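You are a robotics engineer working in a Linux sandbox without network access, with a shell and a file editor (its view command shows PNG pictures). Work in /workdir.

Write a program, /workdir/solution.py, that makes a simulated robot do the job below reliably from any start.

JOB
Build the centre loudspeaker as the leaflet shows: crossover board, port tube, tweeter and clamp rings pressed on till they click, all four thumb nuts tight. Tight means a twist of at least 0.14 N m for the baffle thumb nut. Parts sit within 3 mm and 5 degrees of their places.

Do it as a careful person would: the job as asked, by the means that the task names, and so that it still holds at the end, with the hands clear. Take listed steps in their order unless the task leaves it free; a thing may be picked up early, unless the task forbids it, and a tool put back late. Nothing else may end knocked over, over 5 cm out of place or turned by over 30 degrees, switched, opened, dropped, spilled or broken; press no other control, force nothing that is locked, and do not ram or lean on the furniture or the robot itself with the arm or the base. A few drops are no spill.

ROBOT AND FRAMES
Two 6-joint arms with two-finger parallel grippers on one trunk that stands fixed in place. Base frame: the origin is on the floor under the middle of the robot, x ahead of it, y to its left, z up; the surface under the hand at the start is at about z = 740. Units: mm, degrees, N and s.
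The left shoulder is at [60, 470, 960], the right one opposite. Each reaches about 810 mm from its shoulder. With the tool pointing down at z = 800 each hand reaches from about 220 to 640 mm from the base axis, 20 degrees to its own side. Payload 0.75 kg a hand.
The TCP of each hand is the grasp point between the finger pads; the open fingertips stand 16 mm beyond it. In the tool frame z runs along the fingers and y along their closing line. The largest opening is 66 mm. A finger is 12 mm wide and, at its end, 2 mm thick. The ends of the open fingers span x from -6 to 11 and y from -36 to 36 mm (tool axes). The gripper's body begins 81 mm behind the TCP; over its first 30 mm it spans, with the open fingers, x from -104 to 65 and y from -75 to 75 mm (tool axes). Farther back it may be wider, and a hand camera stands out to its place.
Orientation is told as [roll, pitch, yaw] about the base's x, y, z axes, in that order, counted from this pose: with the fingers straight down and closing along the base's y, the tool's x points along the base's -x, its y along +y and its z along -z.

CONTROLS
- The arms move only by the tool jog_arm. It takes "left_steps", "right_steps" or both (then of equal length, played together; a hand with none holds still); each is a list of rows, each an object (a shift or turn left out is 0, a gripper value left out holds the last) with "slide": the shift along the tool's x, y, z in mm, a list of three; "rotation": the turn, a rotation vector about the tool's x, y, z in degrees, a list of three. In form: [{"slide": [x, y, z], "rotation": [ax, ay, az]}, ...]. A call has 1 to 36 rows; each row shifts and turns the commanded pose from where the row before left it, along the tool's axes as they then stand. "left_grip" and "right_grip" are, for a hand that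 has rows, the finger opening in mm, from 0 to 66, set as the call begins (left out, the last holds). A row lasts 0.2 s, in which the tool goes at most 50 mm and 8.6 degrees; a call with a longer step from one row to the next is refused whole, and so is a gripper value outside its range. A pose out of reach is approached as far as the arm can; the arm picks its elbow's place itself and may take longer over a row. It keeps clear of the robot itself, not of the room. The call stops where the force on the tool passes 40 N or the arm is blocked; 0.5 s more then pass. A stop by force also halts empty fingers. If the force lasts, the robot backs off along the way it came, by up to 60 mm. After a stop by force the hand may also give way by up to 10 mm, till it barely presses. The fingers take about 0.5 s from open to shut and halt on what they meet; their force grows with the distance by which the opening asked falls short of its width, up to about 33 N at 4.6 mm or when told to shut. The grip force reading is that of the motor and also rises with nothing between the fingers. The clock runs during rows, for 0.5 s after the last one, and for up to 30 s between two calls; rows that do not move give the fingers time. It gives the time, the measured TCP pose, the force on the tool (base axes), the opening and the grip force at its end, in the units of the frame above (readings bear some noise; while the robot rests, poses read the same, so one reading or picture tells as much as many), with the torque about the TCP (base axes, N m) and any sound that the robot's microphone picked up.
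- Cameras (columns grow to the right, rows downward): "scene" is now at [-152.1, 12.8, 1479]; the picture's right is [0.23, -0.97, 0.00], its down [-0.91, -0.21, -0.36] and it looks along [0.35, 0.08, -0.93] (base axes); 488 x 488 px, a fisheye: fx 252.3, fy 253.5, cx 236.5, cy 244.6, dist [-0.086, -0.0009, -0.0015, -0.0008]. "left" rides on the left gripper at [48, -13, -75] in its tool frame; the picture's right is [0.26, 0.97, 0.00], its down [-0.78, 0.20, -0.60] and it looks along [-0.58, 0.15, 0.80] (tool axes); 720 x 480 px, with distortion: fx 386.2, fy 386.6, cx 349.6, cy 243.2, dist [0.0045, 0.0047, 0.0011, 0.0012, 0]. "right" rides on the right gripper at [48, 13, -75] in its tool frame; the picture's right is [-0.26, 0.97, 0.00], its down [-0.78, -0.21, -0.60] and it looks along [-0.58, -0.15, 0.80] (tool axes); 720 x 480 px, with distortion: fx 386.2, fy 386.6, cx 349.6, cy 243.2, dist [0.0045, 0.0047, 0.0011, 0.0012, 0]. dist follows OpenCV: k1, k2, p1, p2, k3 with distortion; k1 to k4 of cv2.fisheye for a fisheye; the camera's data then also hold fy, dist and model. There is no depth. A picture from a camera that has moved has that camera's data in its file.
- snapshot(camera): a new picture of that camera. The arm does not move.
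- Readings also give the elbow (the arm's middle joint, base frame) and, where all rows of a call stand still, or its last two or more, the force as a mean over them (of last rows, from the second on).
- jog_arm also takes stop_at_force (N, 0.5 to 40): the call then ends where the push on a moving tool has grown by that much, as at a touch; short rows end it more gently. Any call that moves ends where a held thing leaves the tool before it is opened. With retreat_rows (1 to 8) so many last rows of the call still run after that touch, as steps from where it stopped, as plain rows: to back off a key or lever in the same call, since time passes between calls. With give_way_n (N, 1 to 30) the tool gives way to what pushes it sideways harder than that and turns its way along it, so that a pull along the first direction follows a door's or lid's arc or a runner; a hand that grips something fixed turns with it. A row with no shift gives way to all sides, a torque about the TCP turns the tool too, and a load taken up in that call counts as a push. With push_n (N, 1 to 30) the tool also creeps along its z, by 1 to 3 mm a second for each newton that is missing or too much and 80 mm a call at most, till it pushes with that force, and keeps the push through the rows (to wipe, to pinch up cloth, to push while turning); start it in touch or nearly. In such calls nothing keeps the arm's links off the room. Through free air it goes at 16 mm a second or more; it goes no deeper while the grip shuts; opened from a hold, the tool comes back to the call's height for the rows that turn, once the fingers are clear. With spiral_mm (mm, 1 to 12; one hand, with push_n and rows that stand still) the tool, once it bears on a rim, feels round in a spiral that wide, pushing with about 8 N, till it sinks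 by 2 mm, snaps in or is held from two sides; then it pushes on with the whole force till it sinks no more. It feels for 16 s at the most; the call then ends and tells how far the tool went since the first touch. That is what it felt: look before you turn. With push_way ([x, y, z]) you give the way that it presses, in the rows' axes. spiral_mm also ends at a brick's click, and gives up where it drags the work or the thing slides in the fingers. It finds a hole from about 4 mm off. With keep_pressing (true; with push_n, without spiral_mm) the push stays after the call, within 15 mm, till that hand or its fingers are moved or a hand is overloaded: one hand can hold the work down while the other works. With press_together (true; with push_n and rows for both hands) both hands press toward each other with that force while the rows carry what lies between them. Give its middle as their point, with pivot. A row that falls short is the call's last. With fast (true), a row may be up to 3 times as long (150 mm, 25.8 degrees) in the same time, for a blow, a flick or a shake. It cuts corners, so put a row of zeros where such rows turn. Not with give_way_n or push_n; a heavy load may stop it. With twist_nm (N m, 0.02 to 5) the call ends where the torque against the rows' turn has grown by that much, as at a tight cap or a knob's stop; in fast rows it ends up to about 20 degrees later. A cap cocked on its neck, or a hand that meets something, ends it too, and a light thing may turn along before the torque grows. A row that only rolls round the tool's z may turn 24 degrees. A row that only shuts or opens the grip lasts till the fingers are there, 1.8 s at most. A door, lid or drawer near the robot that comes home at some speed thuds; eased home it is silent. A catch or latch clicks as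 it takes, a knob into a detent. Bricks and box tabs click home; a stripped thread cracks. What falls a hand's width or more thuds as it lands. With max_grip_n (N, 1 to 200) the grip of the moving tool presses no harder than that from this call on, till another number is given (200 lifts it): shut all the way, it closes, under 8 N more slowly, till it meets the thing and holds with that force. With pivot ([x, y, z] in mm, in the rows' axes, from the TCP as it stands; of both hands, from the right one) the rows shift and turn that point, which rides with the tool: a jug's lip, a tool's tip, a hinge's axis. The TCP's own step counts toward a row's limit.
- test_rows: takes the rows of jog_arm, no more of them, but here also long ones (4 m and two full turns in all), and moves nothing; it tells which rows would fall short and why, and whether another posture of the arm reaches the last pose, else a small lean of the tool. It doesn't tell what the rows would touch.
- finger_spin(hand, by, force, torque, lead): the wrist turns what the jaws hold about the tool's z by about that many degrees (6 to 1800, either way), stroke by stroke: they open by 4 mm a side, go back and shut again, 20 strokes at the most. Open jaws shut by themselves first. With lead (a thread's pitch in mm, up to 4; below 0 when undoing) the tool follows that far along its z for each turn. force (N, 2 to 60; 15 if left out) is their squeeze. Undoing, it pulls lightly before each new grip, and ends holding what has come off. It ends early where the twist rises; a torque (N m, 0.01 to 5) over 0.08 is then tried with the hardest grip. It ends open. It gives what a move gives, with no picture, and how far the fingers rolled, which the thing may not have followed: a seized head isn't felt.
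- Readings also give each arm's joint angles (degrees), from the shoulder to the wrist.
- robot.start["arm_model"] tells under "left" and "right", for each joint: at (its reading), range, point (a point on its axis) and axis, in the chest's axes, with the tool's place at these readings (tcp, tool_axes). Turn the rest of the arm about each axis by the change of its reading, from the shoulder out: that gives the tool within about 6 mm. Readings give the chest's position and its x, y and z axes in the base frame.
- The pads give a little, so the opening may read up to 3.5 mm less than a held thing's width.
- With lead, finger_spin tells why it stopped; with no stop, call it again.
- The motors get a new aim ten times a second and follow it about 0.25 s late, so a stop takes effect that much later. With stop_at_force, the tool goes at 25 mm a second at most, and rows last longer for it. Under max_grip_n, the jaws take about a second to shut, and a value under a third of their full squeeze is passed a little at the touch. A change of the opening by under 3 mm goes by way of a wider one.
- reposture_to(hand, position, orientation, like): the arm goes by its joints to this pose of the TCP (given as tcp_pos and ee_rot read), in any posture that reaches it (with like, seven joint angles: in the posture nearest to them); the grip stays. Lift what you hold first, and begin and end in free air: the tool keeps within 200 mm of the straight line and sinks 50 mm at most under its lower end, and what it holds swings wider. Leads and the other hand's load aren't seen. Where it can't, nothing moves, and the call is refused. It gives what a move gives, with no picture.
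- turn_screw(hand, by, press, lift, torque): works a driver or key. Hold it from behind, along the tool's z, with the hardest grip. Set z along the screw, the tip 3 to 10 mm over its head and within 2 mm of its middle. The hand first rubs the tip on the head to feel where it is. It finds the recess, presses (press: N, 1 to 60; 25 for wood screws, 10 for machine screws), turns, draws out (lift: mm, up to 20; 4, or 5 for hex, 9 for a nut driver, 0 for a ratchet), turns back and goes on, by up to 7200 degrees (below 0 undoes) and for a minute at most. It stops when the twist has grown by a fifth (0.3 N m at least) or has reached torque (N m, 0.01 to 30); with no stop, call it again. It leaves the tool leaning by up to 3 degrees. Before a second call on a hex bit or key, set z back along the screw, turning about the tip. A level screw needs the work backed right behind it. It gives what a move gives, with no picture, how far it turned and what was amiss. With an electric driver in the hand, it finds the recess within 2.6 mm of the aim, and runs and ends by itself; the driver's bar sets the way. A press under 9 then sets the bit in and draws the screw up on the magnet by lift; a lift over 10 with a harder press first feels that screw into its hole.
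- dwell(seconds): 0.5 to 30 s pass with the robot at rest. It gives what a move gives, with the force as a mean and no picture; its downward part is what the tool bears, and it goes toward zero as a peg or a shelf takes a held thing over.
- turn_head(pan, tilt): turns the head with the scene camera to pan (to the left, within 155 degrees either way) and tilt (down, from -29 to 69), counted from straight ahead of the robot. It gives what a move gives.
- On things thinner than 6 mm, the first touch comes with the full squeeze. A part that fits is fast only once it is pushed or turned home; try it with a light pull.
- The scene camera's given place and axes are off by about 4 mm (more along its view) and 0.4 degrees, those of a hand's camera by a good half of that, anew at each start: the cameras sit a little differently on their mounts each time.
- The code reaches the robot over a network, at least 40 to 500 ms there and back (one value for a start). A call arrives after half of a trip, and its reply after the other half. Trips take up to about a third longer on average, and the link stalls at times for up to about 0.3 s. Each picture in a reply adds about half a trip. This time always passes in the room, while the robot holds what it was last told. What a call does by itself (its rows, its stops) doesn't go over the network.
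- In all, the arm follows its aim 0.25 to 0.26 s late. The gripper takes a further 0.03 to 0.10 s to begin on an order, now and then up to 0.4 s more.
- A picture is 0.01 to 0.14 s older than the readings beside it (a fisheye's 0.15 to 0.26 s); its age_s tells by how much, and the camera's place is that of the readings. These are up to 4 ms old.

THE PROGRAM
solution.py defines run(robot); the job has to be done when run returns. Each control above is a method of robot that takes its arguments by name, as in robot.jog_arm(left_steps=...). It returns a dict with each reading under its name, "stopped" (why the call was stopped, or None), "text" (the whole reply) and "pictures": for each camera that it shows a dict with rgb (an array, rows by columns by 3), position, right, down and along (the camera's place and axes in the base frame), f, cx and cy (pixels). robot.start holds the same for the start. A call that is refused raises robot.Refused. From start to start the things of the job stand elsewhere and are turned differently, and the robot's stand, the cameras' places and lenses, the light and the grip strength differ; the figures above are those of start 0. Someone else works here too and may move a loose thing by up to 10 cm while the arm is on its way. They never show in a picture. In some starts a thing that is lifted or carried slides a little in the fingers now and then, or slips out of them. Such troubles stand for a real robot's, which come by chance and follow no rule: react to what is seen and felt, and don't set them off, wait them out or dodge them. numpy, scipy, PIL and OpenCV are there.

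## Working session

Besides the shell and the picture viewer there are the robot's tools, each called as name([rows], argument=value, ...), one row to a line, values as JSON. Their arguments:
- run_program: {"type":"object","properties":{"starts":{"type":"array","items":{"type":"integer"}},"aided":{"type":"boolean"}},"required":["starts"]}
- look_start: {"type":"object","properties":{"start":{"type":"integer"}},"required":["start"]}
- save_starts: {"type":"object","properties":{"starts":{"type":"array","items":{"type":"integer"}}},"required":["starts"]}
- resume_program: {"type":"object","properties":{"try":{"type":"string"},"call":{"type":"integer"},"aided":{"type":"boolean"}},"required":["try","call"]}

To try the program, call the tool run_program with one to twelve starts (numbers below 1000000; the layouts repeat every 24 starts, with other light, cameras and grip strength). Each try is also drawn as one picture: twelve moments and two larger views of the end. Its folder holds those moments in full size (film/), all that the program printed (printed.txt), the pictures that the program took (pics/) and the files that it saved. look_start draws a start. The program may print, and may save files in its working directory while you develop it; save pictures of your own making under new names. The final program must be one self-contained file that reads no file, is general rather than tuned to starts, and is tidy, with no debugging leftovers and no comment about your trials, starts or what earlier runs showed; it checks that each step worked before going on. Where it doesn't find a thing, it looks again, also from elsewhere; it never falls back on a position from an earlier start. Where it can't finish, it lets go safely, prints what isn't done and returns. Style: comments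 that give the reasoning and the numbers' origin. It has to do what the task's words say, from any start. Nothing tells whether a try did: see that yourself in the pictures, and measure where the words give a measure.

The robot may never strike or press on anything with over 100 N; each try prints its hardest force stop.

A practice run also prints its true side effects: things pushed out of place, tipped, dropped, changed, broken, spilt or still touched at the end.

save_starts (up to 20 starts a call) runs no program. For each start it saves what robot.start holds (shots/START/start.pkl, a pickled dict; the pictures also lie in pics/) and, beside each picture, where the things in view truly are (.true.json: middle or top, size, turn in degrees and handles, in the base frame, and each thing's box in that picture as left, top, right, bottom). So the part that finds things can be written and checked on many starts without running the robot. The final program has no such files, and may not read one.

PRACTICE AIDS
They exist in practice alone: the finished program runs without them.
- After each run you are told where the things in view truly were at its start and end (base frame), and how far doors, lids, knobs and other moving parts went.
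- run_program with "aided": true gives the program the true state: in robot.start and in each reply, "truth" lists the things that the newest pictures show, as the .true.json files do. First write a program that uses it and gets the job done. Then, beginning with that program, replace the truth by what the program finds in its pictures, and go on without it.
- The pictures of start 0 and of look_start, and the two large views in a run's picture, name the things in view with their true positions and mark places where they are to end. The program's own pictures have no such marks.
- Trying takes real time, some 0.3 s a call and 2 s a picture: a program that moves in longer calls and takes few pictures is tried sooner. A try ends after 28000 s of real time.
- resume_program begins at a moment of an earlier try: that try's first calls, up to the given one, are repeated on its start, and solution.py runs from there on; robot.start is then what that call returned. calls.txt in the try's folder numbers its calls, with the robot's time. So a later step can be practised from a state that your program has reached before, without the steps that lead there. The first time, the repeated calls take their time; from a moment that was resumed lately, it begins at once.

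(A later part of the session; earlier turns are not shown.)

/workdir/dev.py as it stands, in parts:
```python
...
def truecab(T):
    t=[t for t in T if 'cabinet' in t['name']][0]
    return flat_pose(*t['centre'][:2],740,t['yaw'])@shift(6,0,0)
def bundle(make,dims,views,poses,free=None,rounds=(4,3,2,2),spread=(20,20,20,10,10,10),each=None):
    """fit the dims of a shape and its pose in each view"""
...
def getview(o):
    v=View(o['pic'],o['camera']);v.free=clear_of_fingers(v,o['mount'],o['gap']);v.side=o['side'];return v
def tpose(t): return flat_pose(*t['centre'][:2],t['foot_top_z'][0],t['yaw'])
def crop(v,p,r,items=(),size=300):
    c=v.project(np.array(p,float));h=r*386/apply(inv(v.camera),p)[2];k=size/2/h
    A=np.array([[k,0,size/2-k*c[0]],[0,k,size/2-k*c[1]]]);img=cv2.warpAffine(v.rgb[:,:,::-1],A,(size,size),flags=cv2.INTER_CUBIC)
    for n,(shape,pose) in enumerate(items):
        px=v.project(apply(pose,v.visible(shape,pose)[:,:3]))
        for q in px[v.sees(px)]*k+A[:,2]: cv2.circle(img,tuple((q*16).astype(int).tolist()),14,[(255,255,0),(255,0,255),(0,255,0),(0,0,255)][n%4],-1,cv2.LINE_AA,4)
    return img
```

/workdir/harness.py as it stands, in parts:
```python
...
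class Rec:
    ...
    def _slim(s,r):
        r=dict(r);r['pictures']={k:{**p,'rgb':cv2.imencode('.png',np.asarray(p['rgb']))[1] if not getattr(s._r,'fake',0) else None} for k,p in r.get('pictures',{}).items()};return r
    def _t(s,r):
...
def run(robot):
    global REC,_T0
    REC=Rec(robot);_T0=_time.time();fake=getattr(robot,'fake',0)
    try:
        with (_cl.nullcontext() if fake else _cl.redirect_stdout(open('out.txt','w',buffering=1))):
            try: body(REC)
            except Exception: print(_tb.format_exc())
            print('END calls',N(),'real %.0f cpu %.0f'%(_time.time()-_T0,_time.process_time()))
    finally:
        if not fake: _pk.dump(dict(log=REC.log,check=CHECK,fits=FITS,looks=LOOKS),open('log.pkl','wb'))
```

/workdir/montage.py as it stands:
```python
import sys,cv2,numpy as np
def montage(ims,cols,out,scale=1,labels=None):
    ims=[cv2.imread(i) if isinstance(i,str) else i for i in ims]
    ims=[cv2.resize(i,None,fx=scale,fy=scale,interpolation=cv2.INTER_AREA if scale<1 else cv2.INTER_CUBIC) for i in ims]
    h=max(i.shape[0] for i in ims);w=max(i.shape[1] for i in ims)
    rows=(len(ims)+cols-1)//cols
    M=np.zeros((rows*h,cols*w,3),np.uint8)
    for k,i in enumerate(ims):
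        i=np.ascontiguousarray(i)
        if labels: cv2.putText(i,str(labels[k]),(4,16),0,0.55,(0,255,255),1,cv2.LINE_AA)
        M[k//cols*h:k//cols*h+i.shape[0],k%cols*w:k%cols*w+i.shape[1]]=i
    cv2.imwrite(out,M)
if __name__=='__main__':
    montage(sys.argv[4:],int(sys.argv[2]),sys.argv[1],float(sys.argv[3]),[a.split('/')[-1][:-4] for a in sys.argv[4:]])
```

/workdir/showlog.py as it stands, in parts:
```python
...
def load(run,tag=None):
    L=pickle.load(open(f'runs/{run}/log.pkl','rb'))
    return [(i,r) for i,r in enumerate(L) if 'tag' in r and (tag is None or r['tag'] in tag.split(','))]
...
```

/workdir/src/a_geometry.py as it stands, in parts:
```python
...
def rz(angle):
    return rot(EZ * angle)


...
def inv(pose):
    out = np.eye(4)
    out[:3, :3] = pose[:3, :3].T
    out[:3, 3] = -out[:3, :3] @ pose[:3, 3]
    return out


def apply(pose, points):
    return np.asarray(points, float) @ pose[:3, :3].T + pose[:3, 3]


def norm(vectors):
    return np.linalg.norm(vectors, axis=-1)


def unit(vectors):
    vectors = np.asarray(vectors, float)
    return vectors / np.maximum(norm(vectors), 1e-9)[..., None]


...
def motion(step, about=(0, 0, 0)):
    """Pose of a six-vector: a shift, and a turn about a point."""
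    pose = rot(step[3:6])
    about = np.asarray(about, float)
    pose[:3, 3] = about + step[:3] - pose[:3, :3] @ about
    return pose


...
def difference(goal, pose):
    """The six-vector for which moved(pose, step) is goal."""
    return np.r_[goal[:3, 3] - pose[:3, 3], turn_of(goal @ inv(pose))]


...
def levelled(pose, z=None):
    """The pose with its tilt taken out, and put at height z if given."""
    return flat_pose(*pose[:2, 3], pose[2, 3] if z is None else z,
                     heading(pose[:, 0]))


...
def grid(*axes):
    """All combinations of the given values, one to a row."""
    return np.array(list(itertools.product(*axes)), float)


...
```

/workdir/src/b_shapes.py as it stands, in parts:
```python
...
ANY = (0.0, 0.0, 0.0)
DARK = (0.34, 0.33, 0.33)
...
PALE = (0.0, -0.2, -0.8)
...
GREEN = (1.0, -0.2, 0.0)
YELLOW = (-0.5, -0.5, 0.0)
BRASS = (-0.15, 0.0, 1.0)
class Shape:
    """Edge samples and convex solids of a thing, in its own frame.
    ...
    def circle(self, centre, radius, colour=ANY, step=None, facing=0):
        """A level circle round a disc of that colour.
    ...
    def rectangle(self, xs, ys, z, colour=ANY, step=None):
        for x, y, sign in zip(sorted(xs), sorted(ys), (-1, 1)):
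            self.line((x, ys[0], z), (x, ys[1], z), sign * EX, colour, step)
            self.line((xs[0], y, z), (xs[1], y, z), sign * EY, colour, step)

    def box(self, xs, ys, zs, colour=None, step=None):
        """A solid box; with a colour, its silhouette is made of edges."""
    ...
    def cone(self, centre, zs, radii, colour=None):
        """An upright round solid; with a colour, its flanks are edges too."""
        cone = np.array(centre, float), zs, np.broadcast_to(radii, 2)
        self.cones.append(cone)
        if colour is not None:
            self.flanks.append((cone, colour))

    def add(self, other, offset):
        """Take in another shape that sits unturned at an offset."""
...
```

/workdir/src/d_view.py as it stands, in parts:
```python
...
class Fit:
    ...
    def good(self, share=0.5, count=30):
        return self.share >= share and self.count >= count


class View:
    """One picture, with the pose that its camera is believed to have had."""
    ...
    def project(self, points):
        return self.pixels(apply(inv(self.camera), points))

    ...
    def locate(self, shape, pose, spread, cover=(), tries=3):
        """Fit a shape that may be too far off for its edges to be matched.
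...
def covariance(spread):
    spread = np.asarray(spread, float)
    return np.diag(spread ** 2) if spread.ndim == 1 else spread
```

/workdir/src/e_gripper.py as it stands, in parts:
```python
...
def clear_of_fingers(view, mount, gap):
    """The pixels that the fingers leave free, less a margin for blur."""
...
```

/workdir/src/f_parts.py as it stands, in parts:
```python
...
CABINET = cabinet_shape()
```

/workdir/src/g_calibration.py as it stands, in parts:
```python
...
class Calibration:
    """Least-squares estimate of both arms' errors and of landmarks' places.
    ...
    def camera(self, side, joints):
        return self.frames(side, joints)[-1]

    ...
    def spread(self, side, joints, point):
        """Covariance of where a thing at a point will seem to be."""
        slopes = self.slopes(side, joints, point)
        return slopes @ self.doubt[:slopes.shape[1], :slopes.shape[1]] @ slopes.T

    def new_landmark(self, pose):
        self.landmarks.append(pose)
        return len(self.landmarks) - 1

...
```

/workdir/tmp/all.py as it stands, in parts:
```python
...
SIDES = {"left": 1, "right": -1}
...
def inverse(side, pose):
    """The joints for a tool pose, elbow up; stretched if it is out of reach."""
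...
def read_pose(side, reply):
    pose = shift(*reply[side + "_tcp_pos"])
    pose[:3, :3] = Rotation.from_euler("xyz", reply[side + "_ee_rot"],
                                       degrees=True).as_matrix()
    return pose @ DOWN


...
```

```bash
cd /workdir && ls -la runs/009_start12 runs/007_start1 runs/008_start15 runs/006_start12; ls runs/009_start8/pics | head; ls runs/009_start8/pics | wc -l; tail -5 runs/009_start8/printed.txt | cut -c1-250; cat runs/009_start8/pics/*040*.json | head -c 1500; head -45 runs/009_start8/calls.txt | tail -12; tail -40 runs/009_start8/solution.py | head -5; grep -n "out.txt\|log.pkl" runs/009_start8/solution.py base0.py
```

```text
runs/006_start12:
total 3776
drwxr-xr-x  4 agent agent    4096 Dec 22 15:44 .
drwxr-xr-x 28 agent agent    4096 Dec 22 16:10 ..
-rw-r--r--  1 agent agent    1311 Jan  1  1970 calls.txt
drwxr-xr-x  2 agent agent    4096 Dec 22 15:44 film
-rw-r--r--  1 agent agent  877437 Jan  1  1970 film.png
-rw-r--r--  1 agent agent 2941099 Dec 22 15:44 log.pkl
drwxr-xr-x  2 agent agent    4096 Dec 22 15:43 pics
-rw-r--r--  1 agent agent   11223 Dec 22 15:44 printed.txt
-rw-r--r--  1 agent agent    5366 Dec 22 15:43 solution.py

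runs/007_start1:
total 75792
drwxr-xr-x  4 agent agent     4096 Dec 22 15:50 .
drwxr-xr-x 28 agent agent     4096 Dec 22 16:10 ..
-rw-r--r--  1 agent agent     2833 Jan  1  1970 calls.txt
drwxr-xr-x  2 agent agent     4096 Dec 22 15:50 film
-rw-r--r--  1 agent agent   904954 Jan  1  1970 film.png
-rw-r--r--  1 agent agent 76653618 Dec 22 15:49 log.pkl
-rw-r--r--  1 agent agent    16513 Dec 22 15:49 out.txt
drwxr-xr-x  2 agent agent     4096 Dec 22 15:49 pics
-rw-r--r--  1 agent agent        0 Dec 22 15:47 printed.txt
-rw-r--r--  1 agent agent     6762 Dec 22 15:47 solution.py

runs/008_start15:
total 17860
drwxr-xr-x  4 agent agent     4096 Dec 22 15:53 .
drwxr-xr-x 28 agent agent     4096 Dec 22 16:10 ..
-rw-r--r--  1 agent agent      796 Jan  1  1970 calls.txt
drwxr-xr-x  2 agent agent     4096 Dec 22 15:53 film
-rw-r--r--  1 agent agent   874431 Jan  1  1970 film.png
-rw-r--r--  1 agent agent 17372046 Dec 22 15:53 log.pkl
-rw-r--r--  1 agent agent     7143 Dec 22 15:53 out.txt
drwxr-xr-x  2 agent agent     4096 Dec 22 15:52 pics
-rw-r--r--  1 agent agent        0 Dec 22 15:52 printed.txt
-rw-r--r--  1 agent agent     5994 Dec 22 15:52 solution.py

runs/009_start12:
total 980
drwxr-xr-x  4 agent agent   4096 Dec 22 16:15 .
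drwxr-xr-x 28 agent agent   4096 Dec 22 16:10 ..
-rw-r--r--  1 agent agent   4442 Jan  1  1970 calls.txt
drwxr-xr-x  2 agent agent   4096 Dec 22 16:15 film
-rw-r--r--  1 agent agent 909120 Jan  1  1970 film.png
drwxr-xr-x  2 agent agent   4096 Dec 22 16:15 pics
-rw-r--r--  1 agent agent   5550 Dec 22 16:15 printed.txt
-rw-r--r--  1 agent agent  60287 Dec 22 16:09 solution.py
000_left.json
000_left.png
000_right.json
000_right.png
000_scene.json
000_scene.png
006_scene.json
006_scene.png
009_left.json
009_left.png
150
settle [-0.35  0.2   1.38 -0.22 -0.03  0.1 ] [-0.72  0.49 -1.48  0.11 -0.04 -0.26] True 4 [ 0.08  0.08  0.34 -0.05 -0.2   0.05] [-2.15  1.31 -1.63  0.26  0.43  0.06]
settle [ 1.45 -2.07  1.03 -0.42  0.1  -0.06] [-1.01  1.52 -2.23  0.08  0.28  0.27] False 8 [ 1.4   0.69 -0.77 -0.63 -0.3   0.28] [-1.34  0.8  -0.44  0.18 -0.02 -0.01]
settle [-0.38 -1.11  2.8  -0.19 -0.48 -0.15] [-1.95  0.38 -3.07  0.22 -0.14 -0.1 ] False 8 [ 0.04 -0.83  0.35 -0.37 -0.23  0.1 ] [-1.29  2.81 -4.32  0.58  0.39  0.32]
settle [ 1.42 -1.3   1.79  0.14 -0.38  0.33] [-0.36  3.92 -2.36  0.3   0.03 -0.03] False 8 [ 0.03  1.99  0.35 -0.07 -0.23  0.18] [-1.11 -0.92 -0.01  0.05  0.29  0.2 ]
END calls 247 real 319 cpu 28
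34 84.1 s snapshot
35 85.8 s jog_arm
36 85.8 s snapshot
37 89.1 s jog_arm
38 89.2 s snapshot
39 95.0 s jog_arm
40 95.1 s snapshot
41 98.8 s jog_arm
42 98.9 s snapshot
43 100.3 s jog_arm
44 100.4 s snapshot
45 102.7 s jog_arm
            print('END calls',N(),'real %.0f cpu %.0f'%(_time.time()-_T0,_time.process_time()))
    finally:
        if not fake: _pk.dump(dict(log=REC.log,check=CHECK,fits=FITS,looks=LOOKS),open('log.pkl','wb'))
def true_things(b):
    out=[]
runs/009_start8/solution.py:1292:        with (_cl.nullcontext() if fake else _cl.redirect_stdout(open('out.txt','w',buffering=1))):
runs/009_start8/solution.py:1297:        if not fake: _pk.dump(dict(log=REC.log,check=CHECK,fits=FITS,looks=LOOKS),open('log.pkl','wb'))
base0.py:68:def save(name='log.pkl'): pickle.dump(LOG,open(name,'wb'))cat: 'runs/009_start8/pics/*040*.json': No such file or directory
```

```bash
cd /workdir && sed -i "s/getattr(s._r,'fake',0) else/getattr(s._r,'fake',0)==1 else/; s/fake=getattr(robot,'fake',0)$/fake=getattr(robot,'fake',0)==1/" harness.py && grep -n "fake" harness.py | cut -c1-200; ls runs/009_start8/pics | tr '\n' ' ' | sed 's/[0-9]*_[a-z]*.json//g' | cut -c1-700; echo; cat runs/009_start8/pics/009_left.json; ls shots/8 shots/8/pics; python3 -c "
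import pickle;L=pickle.load(open('tmp/layouts.pkl','rb'));print(type(L));x=L[8];print(type(x),len(x));print(x[0] if isinstance(x,list) else list(x.items())[:2]);print([t['name'] for t in x])"
```

```text
8:        r=dict(r);r['pictures']={k:{**p,'rgb':cv2.imencode('.png',np.asarray(p['rgb']))[1] if not getattr(s._r,'fake',0)==1 else None} for k,p in r.get('pictures',{}).items()};return r
54:    REC=Rec(robot);_T0=_time.time();fake=getattr(robot,'fake',0)==1
56:        with (_cl.nullcontext() if fake else _cl.redirect_stdout(open('out.txt','w',buffering=1))):
61:        if not fake: _pk.dump(dict(log=REC.log,check=CHECK,fits=FITS,looks=LOOKS),open('log.pkl','wb'))
 000_left.png  000_right.png  000_scene.png  006_scene.png  009_left.png  012_left.png  014_left.png  017_left.png  019_left.png  022_left.png  024_left.png  026_left.png  031_right.png  034_right.png  037_right.png  039_right.png  042_right.png  044_right.png  047_right.png  049_right.png  052_right.png  054_right.png  057_right.png  059_right.png  061_right.png  064_right.png  066_right.png  068_right.png  071_right.png  073_right.png  075_right.png  078_right.png  080_right.png  082_right.png  085_right.png  087_right.png  090_right.png  092_right.png  094_right.png  097_right.png  099_right.png  102_right.png  104_right.png  106_right.png  109_right.png  111_right.png  113_right.png  115

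{"position": [333.1, 301.7, 999.0], "right": [0.8585, 0.5039, 0.0957], "down": [0.2614, -0.5904, 0.7637], "along": [0.4413, -0.6305, -0.6385], "f": 386.2, "cx": 349.6, "cy": 243.2, "fy": 386.6, "dist": [0.0045, 0.0047, 0.0011, 0.0012, 0], "model": "radial", "age_s": 0.024}shots/8:
pics
start.pkl

shots/8/pics:
000_left.json
000_left.png
000_left.true.json
000_right.json
000_right.png
000_right.true.json
000_scene.json
000_scene.png
000_scene.true.json
<class 'dict'>
<class 'list'> 26
{'name': 'speaker cabinet', 'centre': [450.0, 70.0, 788.0], 'size': [302.0, 110.0, 96.0], 'yaw': -90.0, 'tilt': 0, 'foot_top_z': [740.0, 836.0], 'box': [161, 239, 245, 282]}
['speaker cabinet', 'window brace', 'front baffle', 'felt pad', 'felt pad', 'woofer', 'woofer', 'crossover board', 'tweeter', 'port tube', 'clamp ring', 'clamp ring', 'baffle thumb nut', 'baffle thumb nut', 'baffle thumb nut', 'speaker driver tray', 'orange plug', 'speaker panel tray', 'baffle thumb nut', 'speaker leaflet', 'orange plug', 'red plug', 'red plug', 'yellow plug', 'yellow plug', 'blue plug']
```

```bash
cd /workdir && cat > t15.py <<'E'
from dev import *
LAY=pickle.load(open('tmp/layouts.pkl','rb'))
out=[]
for st in (8,12,13,15,17,18):
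    S=pickle.load(open(f'shots/{st}/start.pkl','rb'));T=LAY[st]
    mounts={s:inv(read_pose(s,S))@View(S['pictures'][s]).given for s in SIDES}
    K=Calibration(mounts);lm=K.new_landmark(truecab(T))
    txt=open(f'runs/009_start{st}/printed.txt').read().split('== checkpoint')[1].split('\n')[1:]
    names=[' '.join(l.split('[')[0].split()[1:-1]) for l in txt if l[:1].isdigit()]
    F=[f for f in sorted(glob.glob(f'runs/009_start{st}/pics/*.png')) if 'scene' not in f and '000_' not in f]
    ncal=len(F)-len(names)
    for i,f in enumerate(F):
        pic=json.load(open(f[:-3]+'json'));pic['rgb']=cv2.imread(f)[:,:,::-1].copy();side=f[:-4].split('_')[-1]
        v=View(pic);v.side=side;v.joints=inverse(side,v.given@inv(mounts[side]));v.camera=K.camera(side,v.joints)
        m=mounts[side]@motion(K.errors[side][6]);v.free=clear_of_fingers(v,m,66)
        if i<ncal:
            fit=v.locate(CABINET,K.landmarks[0],K.spread(side,v.joints,K.landmarks[0][:3,3])+covariance((3,3,2,.5,.5,1)),tries=6)
            if fit.good(.62,120):K.add(lm,v,fit)
        else:
            n=names[i-ncal];c=[t for t in T if t['name']==n]
            t=min(c,key=lambda t:norm(v.project(np.array(t['centre']))-(350,135)))
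            out.append(dict(st=st,file=f,pic={k:x for k,x in pic.items() if k!='rgb'},camera=v.camera,mount=m,gap=66,side=side,t=t))
    print(st,ncal,len(K.sightings),difference(K.landmarks[0],truecab(T)),np.array([difference(K.landmarks[0],K.camera(s,q)@rel) for _,s,q,rel,_ in K.sightings]).std(0))
pickle.dump(out,open('tmp/close.pkl','wb'))
E
OMP_NUM_THREADS=1 python3 t15.py
cat >> dev.py <<'E'
def closeups(name,tilt=None):
    out=[]
    for o in pickle.load(open('/workdir/tmp/close.pkl','rb')):
        if name in o['t']['name'] and (tilt is None or bool(o['t']['tilt'])==tilt):
            o['pic']['rgb']=cv2.imread('/workdir/'+o['file'])[:,:,::-1].copy();v=getview(o);v.st=o['st'];out.append((v,o['t']))
    return out
E
cat > t16.py <<'E'
from dev import *
ims=[]
for name in sys.argv[1:]:
    G=closeups(name);el=[unit(v.camera[:3,3]-t['centre'])[2] for v,t in G];o=np.argsort(el);print(name,len(G))
    ims+=[crop(G[i][0],G[i][1]['centre'],max(G[i][1]['size'])*.72,size=320)[::-1,::-1] for i in (o[0],o[1],o[3],o[len(o)//2],o[-1])]
montage(ims,5,'tmp/m.png')
E
python3 t16.py board woofer tweeter tube ring
```

```text
8 16 16 [4.1  2.03 0.   0.   0.   0.2 ] [0.11 0.16 0.14 0.07 0.05 0.05]
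12 16 16 [ 1.32 -2.01  0.    0.    0.   -0.08] [0.11 0.16 0.17 0.07 0.06 0.03]
13 12 12 [ 2.51  1.81  0.    0.    0.   -0.2 ] [0.16 0.13 0.22 0.07 0.06 0.04]
15 16 16 [-1.76  0.84  0.    0.    0.    0.01] [0.14 0.16 0.24 0.08 0.07 0.04]
17 16 16 [ 0.85 -4.28  0.    0.    0.   -0.32] [0.1  0.14 0.15 0.09 0.05 0.05]
18 16 16 [ 2.67 -0.05  0.    0.    0.    0.33] [0.12 0.15 0.17 0.05 0.07 0.04]
board 30
woofer 30
tweeter 30
tube 30
ring 30
```

View /workdir/tmp/m.png

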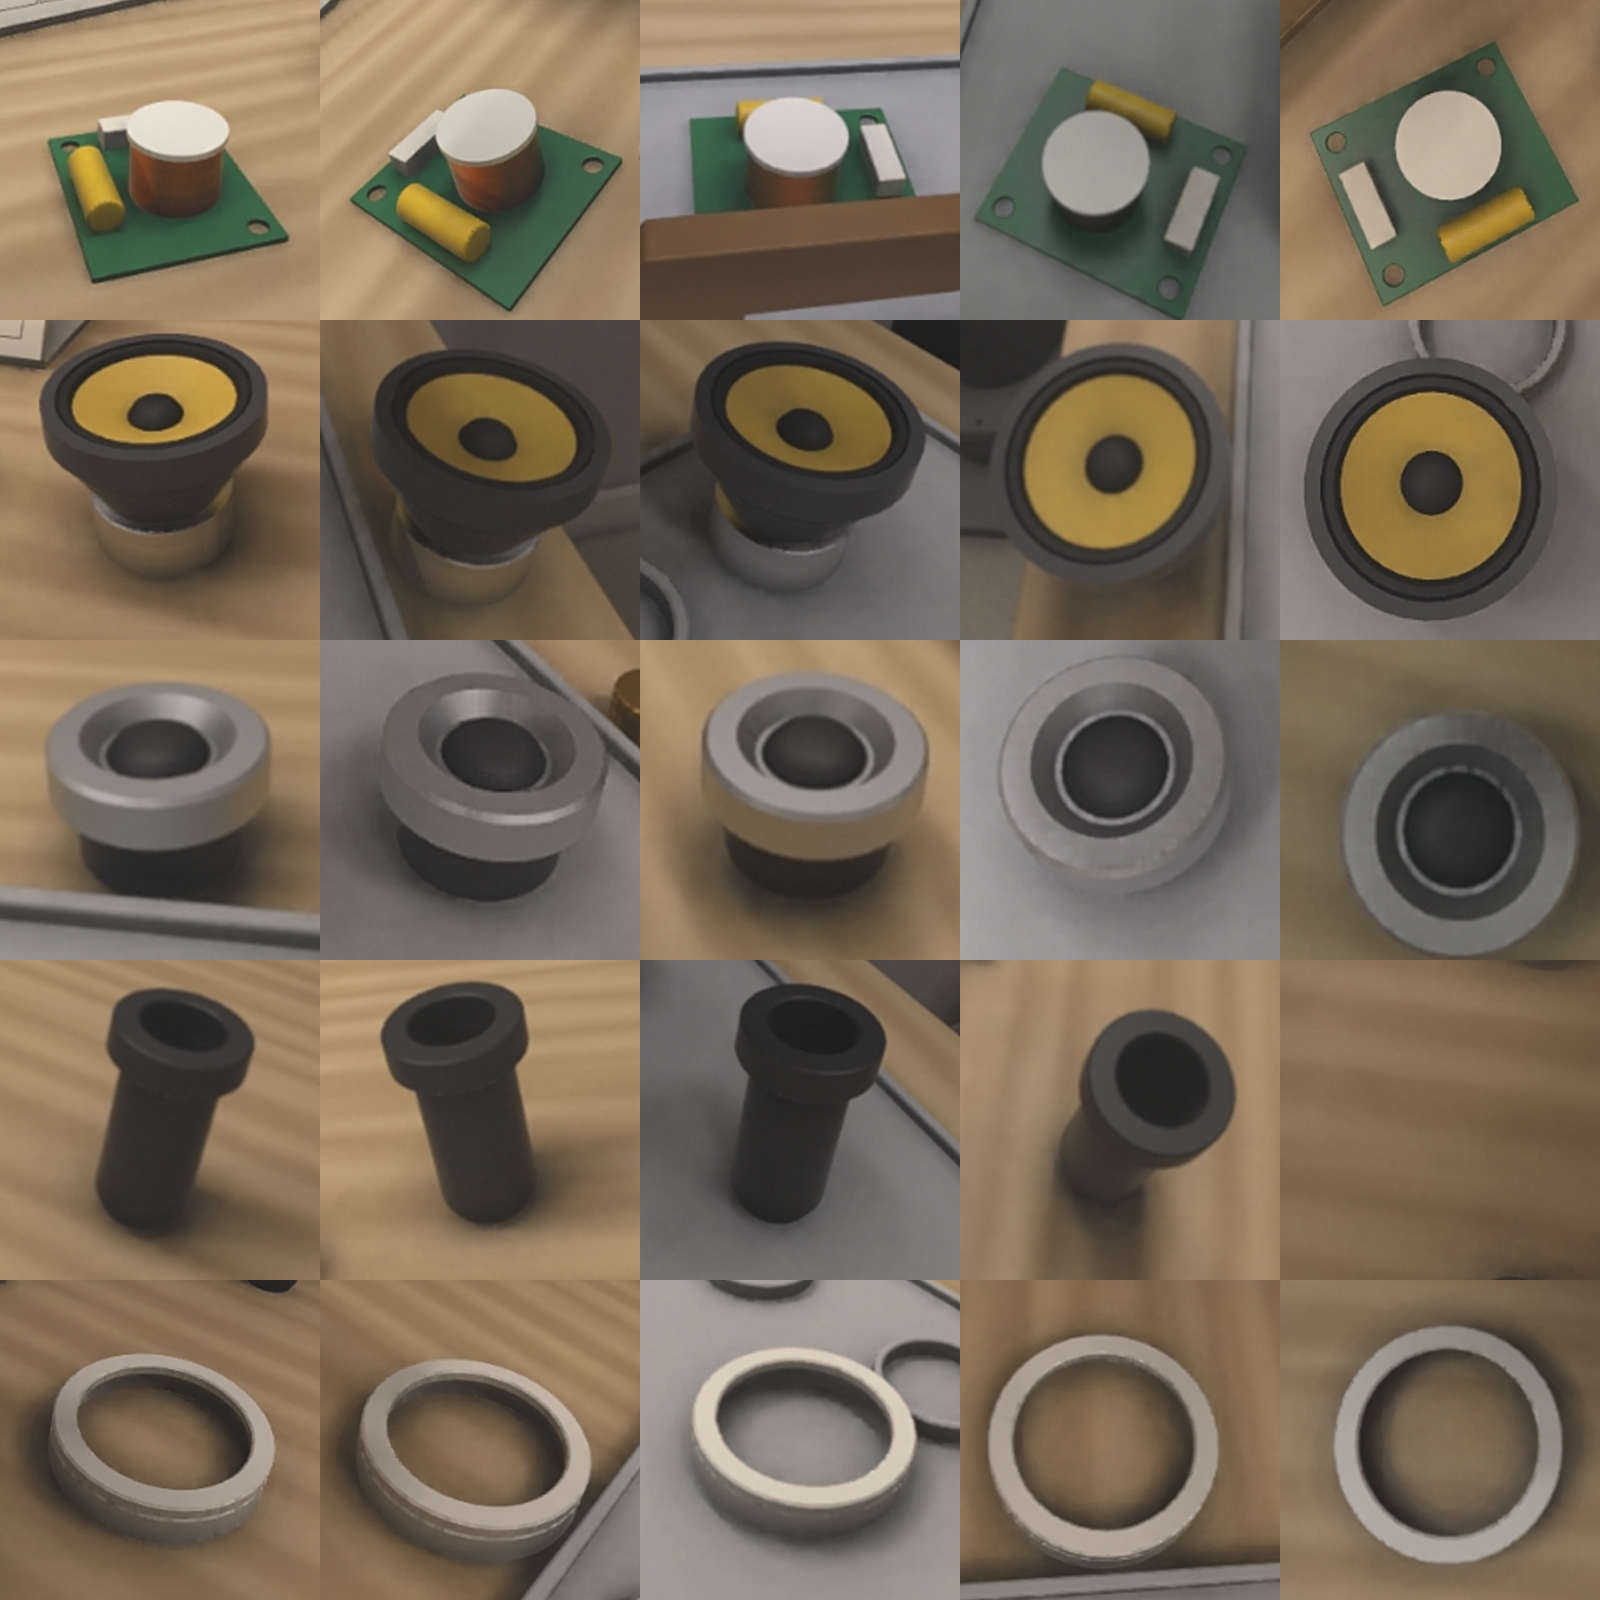

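```bash
cd /workdir && rm tmp/m.png; cat > t16b.py <<'E'
from dev import *
ims=[]
for name,tl in (('nut',False),('nut',True),('pad',None),('brace',None)):
    G=closeups(name,tl);el=[unit(v.camera[:3,3]-t['centre'])[2] for v,t in G];o=np.argsort(el);print(name,len(G))
    ims+=[crop(G[i][0],G[i][1]['centre'],max(G[i][1]['size'])*(.9 if name=='nut' else .7),size=300)[::-1,::-1] for i in (o[0],o[1],o[3],o[len(o)//2],o[-2])]
montage(ims,5,'tmp/m1.png')
G=closeups('front');el=[unit(v.camera[:3,3]-t['centre'])[2] for v,t in G];o=np.argsort(el)
montage([G[i][0].rgb[::-1,::-1,::-1][150:] for i in (o[2],o[-1])],2,'tmp/m2.png',1.04)
a,b=cv2.imread('tmp/m1.png'),cv2.imread('tmp/m2.png');cv2.imwrite('tmp/m.png',np.vstack([a[:,:b.shape[1]],b]))
E
python3 t16b.py
```

```text
nut 30
nut 20
pad 30
brace 30
```

View /workdir/tmp/m.png

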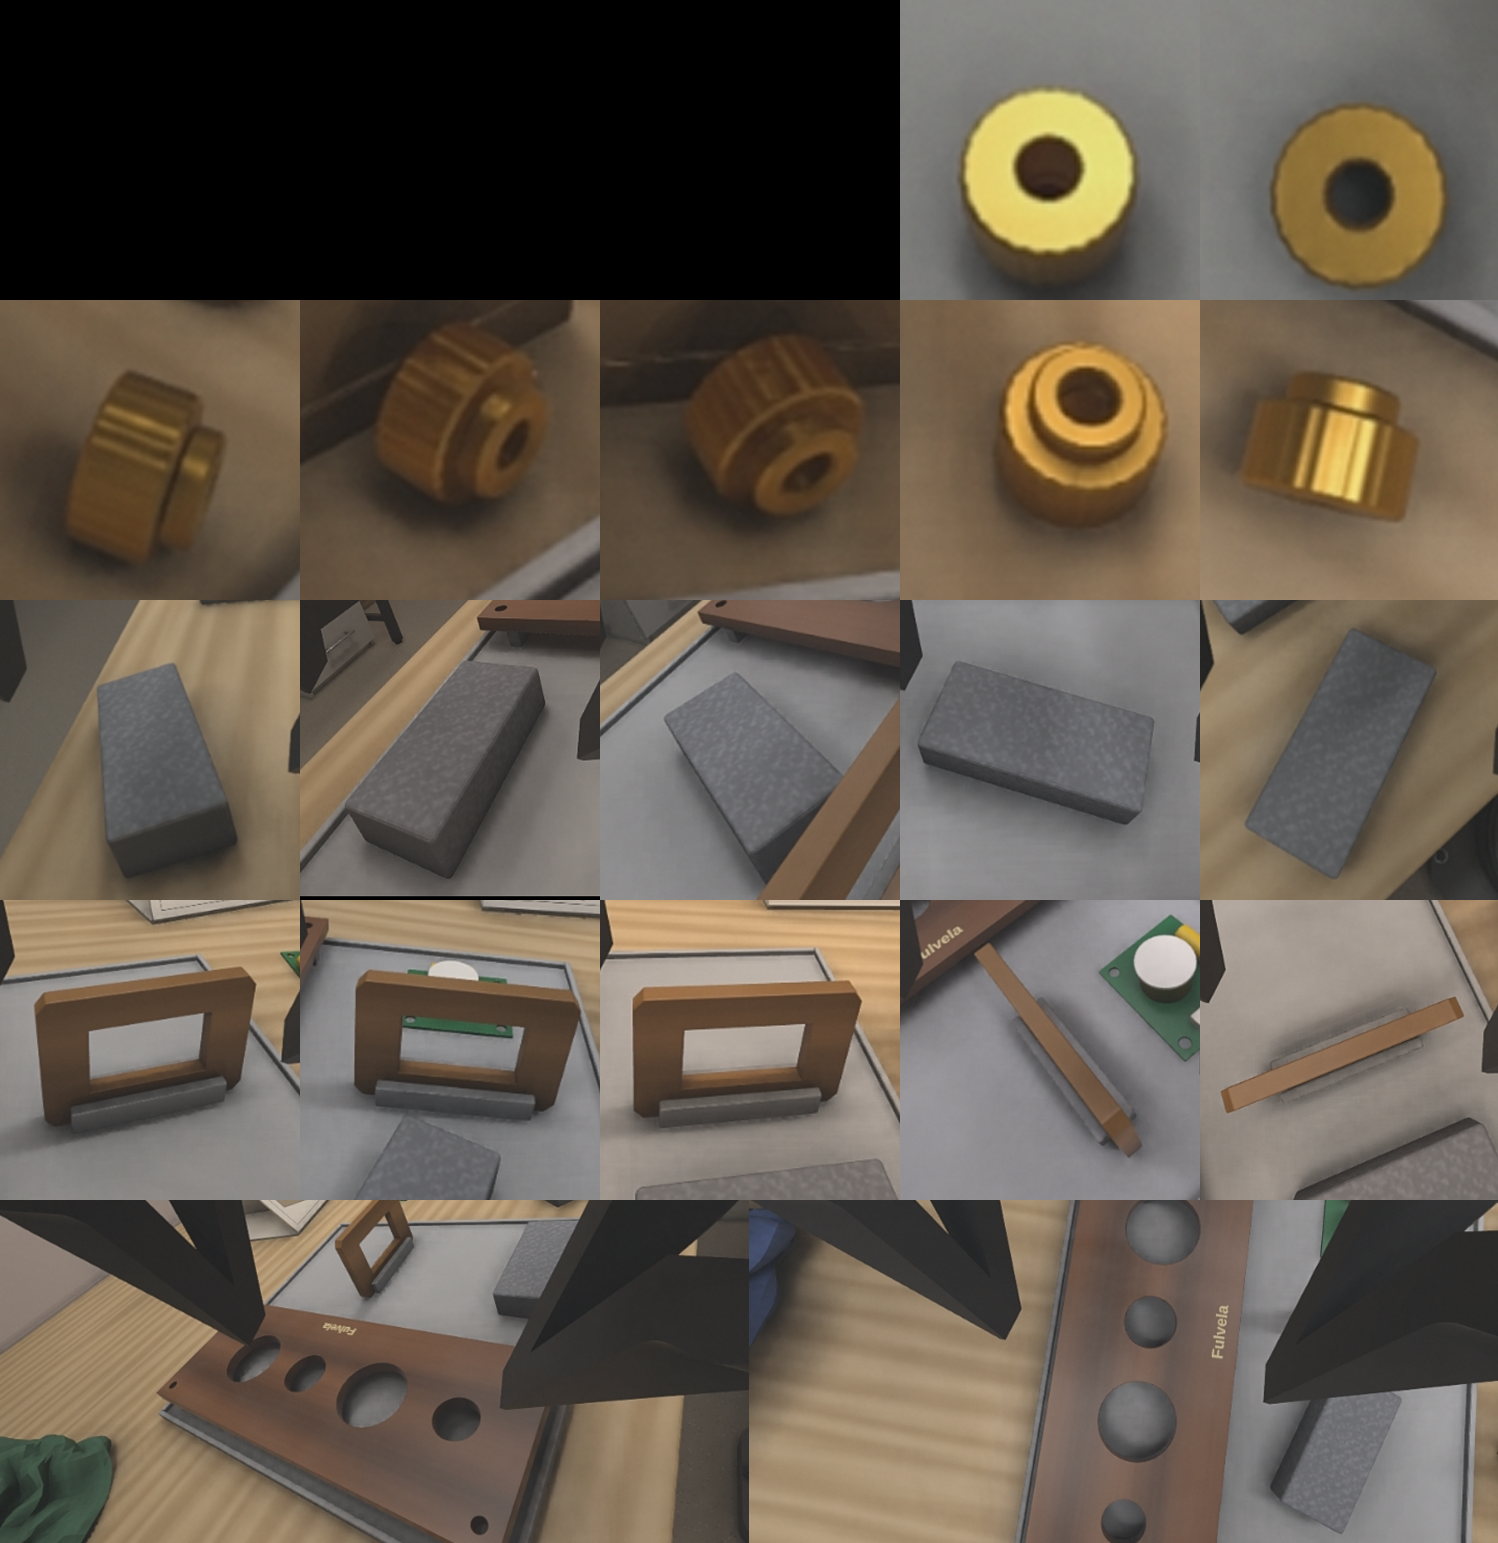

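```bash
cd /workdir && cat > t17.py <<'E'
from dev import *
def board(hx=31,hy=26,t=1.6,cx=-4,cy=-4,cr=12.5,h=22,px=25,py=20,pr=2.7,r0=20,r1=27,ra=-10,rb=12,rh=8.6):
    s=Shape(2.01);s.box((-hx,hx),(-hy,hy),(0,t),GREEN,3.01);s.circle((cx,cy,h),cr,PALE);s.cone((cx,cy),(t,h),cr-.6)
    for a,b in((1,1),(1,-1),(-1,-1)):s.circle((a*px,b*py,t),pr,tuple(-np.array(GREEN)))
    s.rectangle((r0,r1),(ra,rb),rh,PALE);s.box((r0,r1),(ra,rb),(t,rh));s.box((-16,8),(15,24),(t,10));return s
def woofer(R=27,h=42,f=33,ry=19.5,zy=40,rm=16,zm=14):
    s=Shape(2.01);s.circle((0,0,h),R,DARK,facing=1);s.circle((0,0,f),R,DARK,facing=-1);s.cone((0,0),(f,h-3),R,DARK);s.circle((0,0,zy),ry,YELLOW);s.cone((0,0),(0,zm),rm,ANY);s.circle((0,0,0),rm,ANY,facing=-1);return s
def woofer2(ra=16,rb=23):
    s=woofer(**W);s.cone((0,0),(16,32),(ra,rb),DARK);return s
def tweeter(R=20,h=24.5,f=15,ri=13.5,zi=25,rd=9.3,zd=21,rm=15.5):
    s=Shape(2.01);s.circle((0,0,h),R,ANY,facing=1);s.circle((0,0,f),R,ANY,facing=-1);s.cone((0,0),(f,19),R,ANY);s.circle((0,0,zi),ri,ANY);s.circle((0,0,zd),rd,DARK);s.cone((0,0),(2,f),rm,DARK);s.circle((0,0,1),rm,DARK,facing=-1);return s
def tube(R=17,h=54,f=44,ri=11,zi=54,rm=13.5,zb=1):
    s=Shape(2.01);s.circle((0,0,h),R,DARK,facing=1);s.circle((0,0,f),R,DARK,facing=-1);s.cone((0,0),(f,h-1),R,DARK);s.circle((0,0,zi),ri,DARK);s.cone((0,0),(3,f),rm,DARK);s.circle((0,0,zb),rm,DARK,facing=-1);return s
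def ring(R=30,h=11.5,ri=23.5,zi=12,zb=0,Rt=29):
    s=Shape(2.01);s.circle((0,0,h),R,PALE,facing=1);s.circle((0,0,zb),R,ANY,facing=-1);s.circle((0,0,zi),ri,DARK);return s
def nut(R=10,h=14,f=4,ri=3.8,zi=14):
    s=Shape(1.01);s.circle((0,0,h),R,BRASS,facing=1);s.circle((0,0,f),R,BRASS,facing=-1);s.cone((0,0),(f,h-1),R,BRASS);s.circle((0,0,zi),ri,DARK);return s
def pad(hx=20,hy=44,h=22):
    s=Shape(3.01);s.box((-hx,hx),(-hy,hy),(0,h),DARK);return s
def brace(hx=4,hy=45.5,h=64,wy=28,w0=14,w1=50):
    s=Shape(3.01);s.box((-hx,hx),(-hy,hy),(0,h),BRASS);s.samples=s.samples[s.samples[:,2]>13];return s
def baffle(hx=145,hy=55,h=9,xp=-100,rp=14.5,xa=-40,xb=84,rw=23.5,xt=22,rt=16,sx=134.2,sy=44.1,rs=3.7):
    s=Shape(2.01);s.box((-hx,hx),(-hy,hy),(0,h),DARK,6.01);s.boxes=[]
    for c,r in [((xp,0),rp),((xa,0),rw),((xb,0),rw),((xt,0),rt)]+[(c,rs) for c in grid((-sx,sx),(-sy,sy))]:s.circle((*c,h),r,ANY)
    return s
import inspect
ims=[]
for name,make in (('board',board),('woofer',woofer),('woofer',woofer2),('tweeter',tweeter),('tube',tube),('ring',ring),('nut',nut),('pad',pad),('brace',brace),('front',baffle)):
    dims={k:p.default for k,p in inspect.signature(make).parameters.items()};sh=make();V=[];P=[];Z=[]
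    for v,t in closeups(name,False):
        fs=[v.locate(sh,tpose(t)@rz(a),(4,4,.5,.1,.1,1)) for a in ((0,180) if name in('board','front') else (0,))]
        f=max(fs,key=lambda f:f.share)
        if f.good(.3):V.append(v);P.append(levelled(f.pose,t['foot_top_z'][0]));Z.append(fs.index(f))
    print(name,len(V),sum(Z),t['size'],t['foot_top_z'])
    dims,P=bundle(make,dims,V,P,rounds=(6,5,4,3,3,2,2),spread=(5,5,.15,.1,.1,2))
    if make is woofer:W=dims
    sh=make(**dims);print('  shares',np.sort([v.fit(sh,p,(1,1,.5,.1,.1,1),reaches=(2,2)).share for v,p in zip(V,P)])[::3])
    o=np.argsort([unit(v.camera[:3,3]-p[:3,3])[2] for v,p in zip(V,P)])
    ims+=[crop(V[i],apply(P[i],(0,0,t['size'][2]/2)),min(max(t['size'])*.7,120),[(sh,P[i])])[::-1,::-1] for i in (o[1],o[len(o)//2])]
montage(ims,5,'tmp/m.png')
E
rm tmp/m.png; OMP_NUM_THREADS=1 python3 t17.py
```

```text
board 30 0 [62.0, 52.0, 22.0] [740.0, 762.0]
hx=31.42(0.03) hy=26.38(0.03) t=0.54(0.10) cx=-4.01(0.02) cy=-4.04(0.02) cr=14.12(0.01) h=21.33(0.08) px=25.16(0.03) py=20.13(0.03) pr=2.39(0.02) r0=19.31(0.03) r1=27.12(0.04) ra=-11.00(0.05) rb=10.97(0.05) rh=8.06(0.09) median px 0.15
  shares [0.62 0.92 0.95 0.96 0.97 0.98 0.99 0.99 1.   1.  ]
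woofer 30 0 [54.0, 54.0, 42.0] [740.0, 782.0]
R=26.92(0.02) h=42.33(0.08) f=34.15(0.10) ry=19.51(4.47) zy=39.97(0.07) rm=15.91(0.06) zm=14.00(4.47) median px 0.14
  shares [0.58 0.75 0.79 0.84 0.9  0.92 0.94 0.95 0.95 0.99]
woofer 30 0 [54.0, 54.0, 42.0] [740.0, 782.0]
ra=15.53(0.12) rb=25.35(0.10) median px 0.15
  shares [0.62 0.77 0.79 0.84 0.9  0.92 0.94 0.95 0.95 0.99]
tweeter 30 0 [40.0, 40.0, 25.0] [740.0, 765.0]
R=19.12(0.03) h=24.43(0.14) f=13.79(0.16) ri=13.96(0.02) zi=24.65(0.13) rd=9.37(0.02) zd=20.72(0.14) rm=15.28(0.10) median px 0.16
  shares [0.72 0.81 0.85 0.87 0.88 0.89 0.89 0.91 0.94 1.  ]
tube 26 0 [34.0, 34.0, 54.0] [740.0, 794.0]
R=17.21(0.05) h=51.55(0.40) f=43.29(0.46) ri=11.05(0.04) zi=51.76(0.41) rm=12.58(0.05) zb=-0.41(0.61) median px 0.22
  shares [0.7  0.8  0.83 0.85 0.87 0.89 0.95 0.99 1.  ]
ring 30 0 [60.0, 60.0, 12.0] [746.0, 758.0]
R=29.66(0.07) h=12.33(0.38) ri=23.74(0.06) zi=12.01(0.39) zb=-0.66(0.46) Rt=29.00(4.47) median px 0.17
  shares [0.79 0.86 0.86 0.87 0.88 0.9  0.9  0.92 1.   1.  ]
nut 20 0 [20.0, 20.0, 14.0] [740.0, 754.0]
R=10.27(0.06) h=11.37(0.77) f=1.58(0.87) ri=3.88(0.03) zi=11.39(0.78) median px 0.31
  shares [0.77 0.84 0.88 0.9  0.91 0.96 1.  ]
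pad 30 0 [40.0, 88.0, 22.0] [746.0, 768.0]
hx=19.90(0.03) hy=44.10(0.04) h=20.70(0.11) median px 0.18
  shares [0.42 0.53 0.58 0.81 0.89 0.91 0.96 0.98 0.99 1.  ]
brace 30 0 [8.0, 91.0, 64.0] [746.0, 810.0]
hx=4.06(0.02) hy=44.20(0.20) h=66.37(0.57) wy=28.00(4.47) w0=14.00(4.47) w1=50.00(4.47) median px 0.13
  shares [0.68 0.82 0.85 0.88 0.9  0.93 0.94 0.94 0.96 0.97]
front 30 0 [290.0, 110.0, 9.0] [758.0, 767.0]
hx=144.42(0.27) hy=55.26(0.08) h=9.16(0.29) xp=-97.70(0.13) rp=13.18(0.03) xa=-39.54(0.08) xb=80.85(0.17) rw=23.67(0.03) xt=20.64(0.10) rt=16.18(0.03) sx=134.59(0.19) sy=44.35(0.15) rs=3.50(0.09) median px 0.20
  shares [0.72 0.77 0.77 0.79 0.8  0.82 0.84 0.86 0.88 0.89]
```

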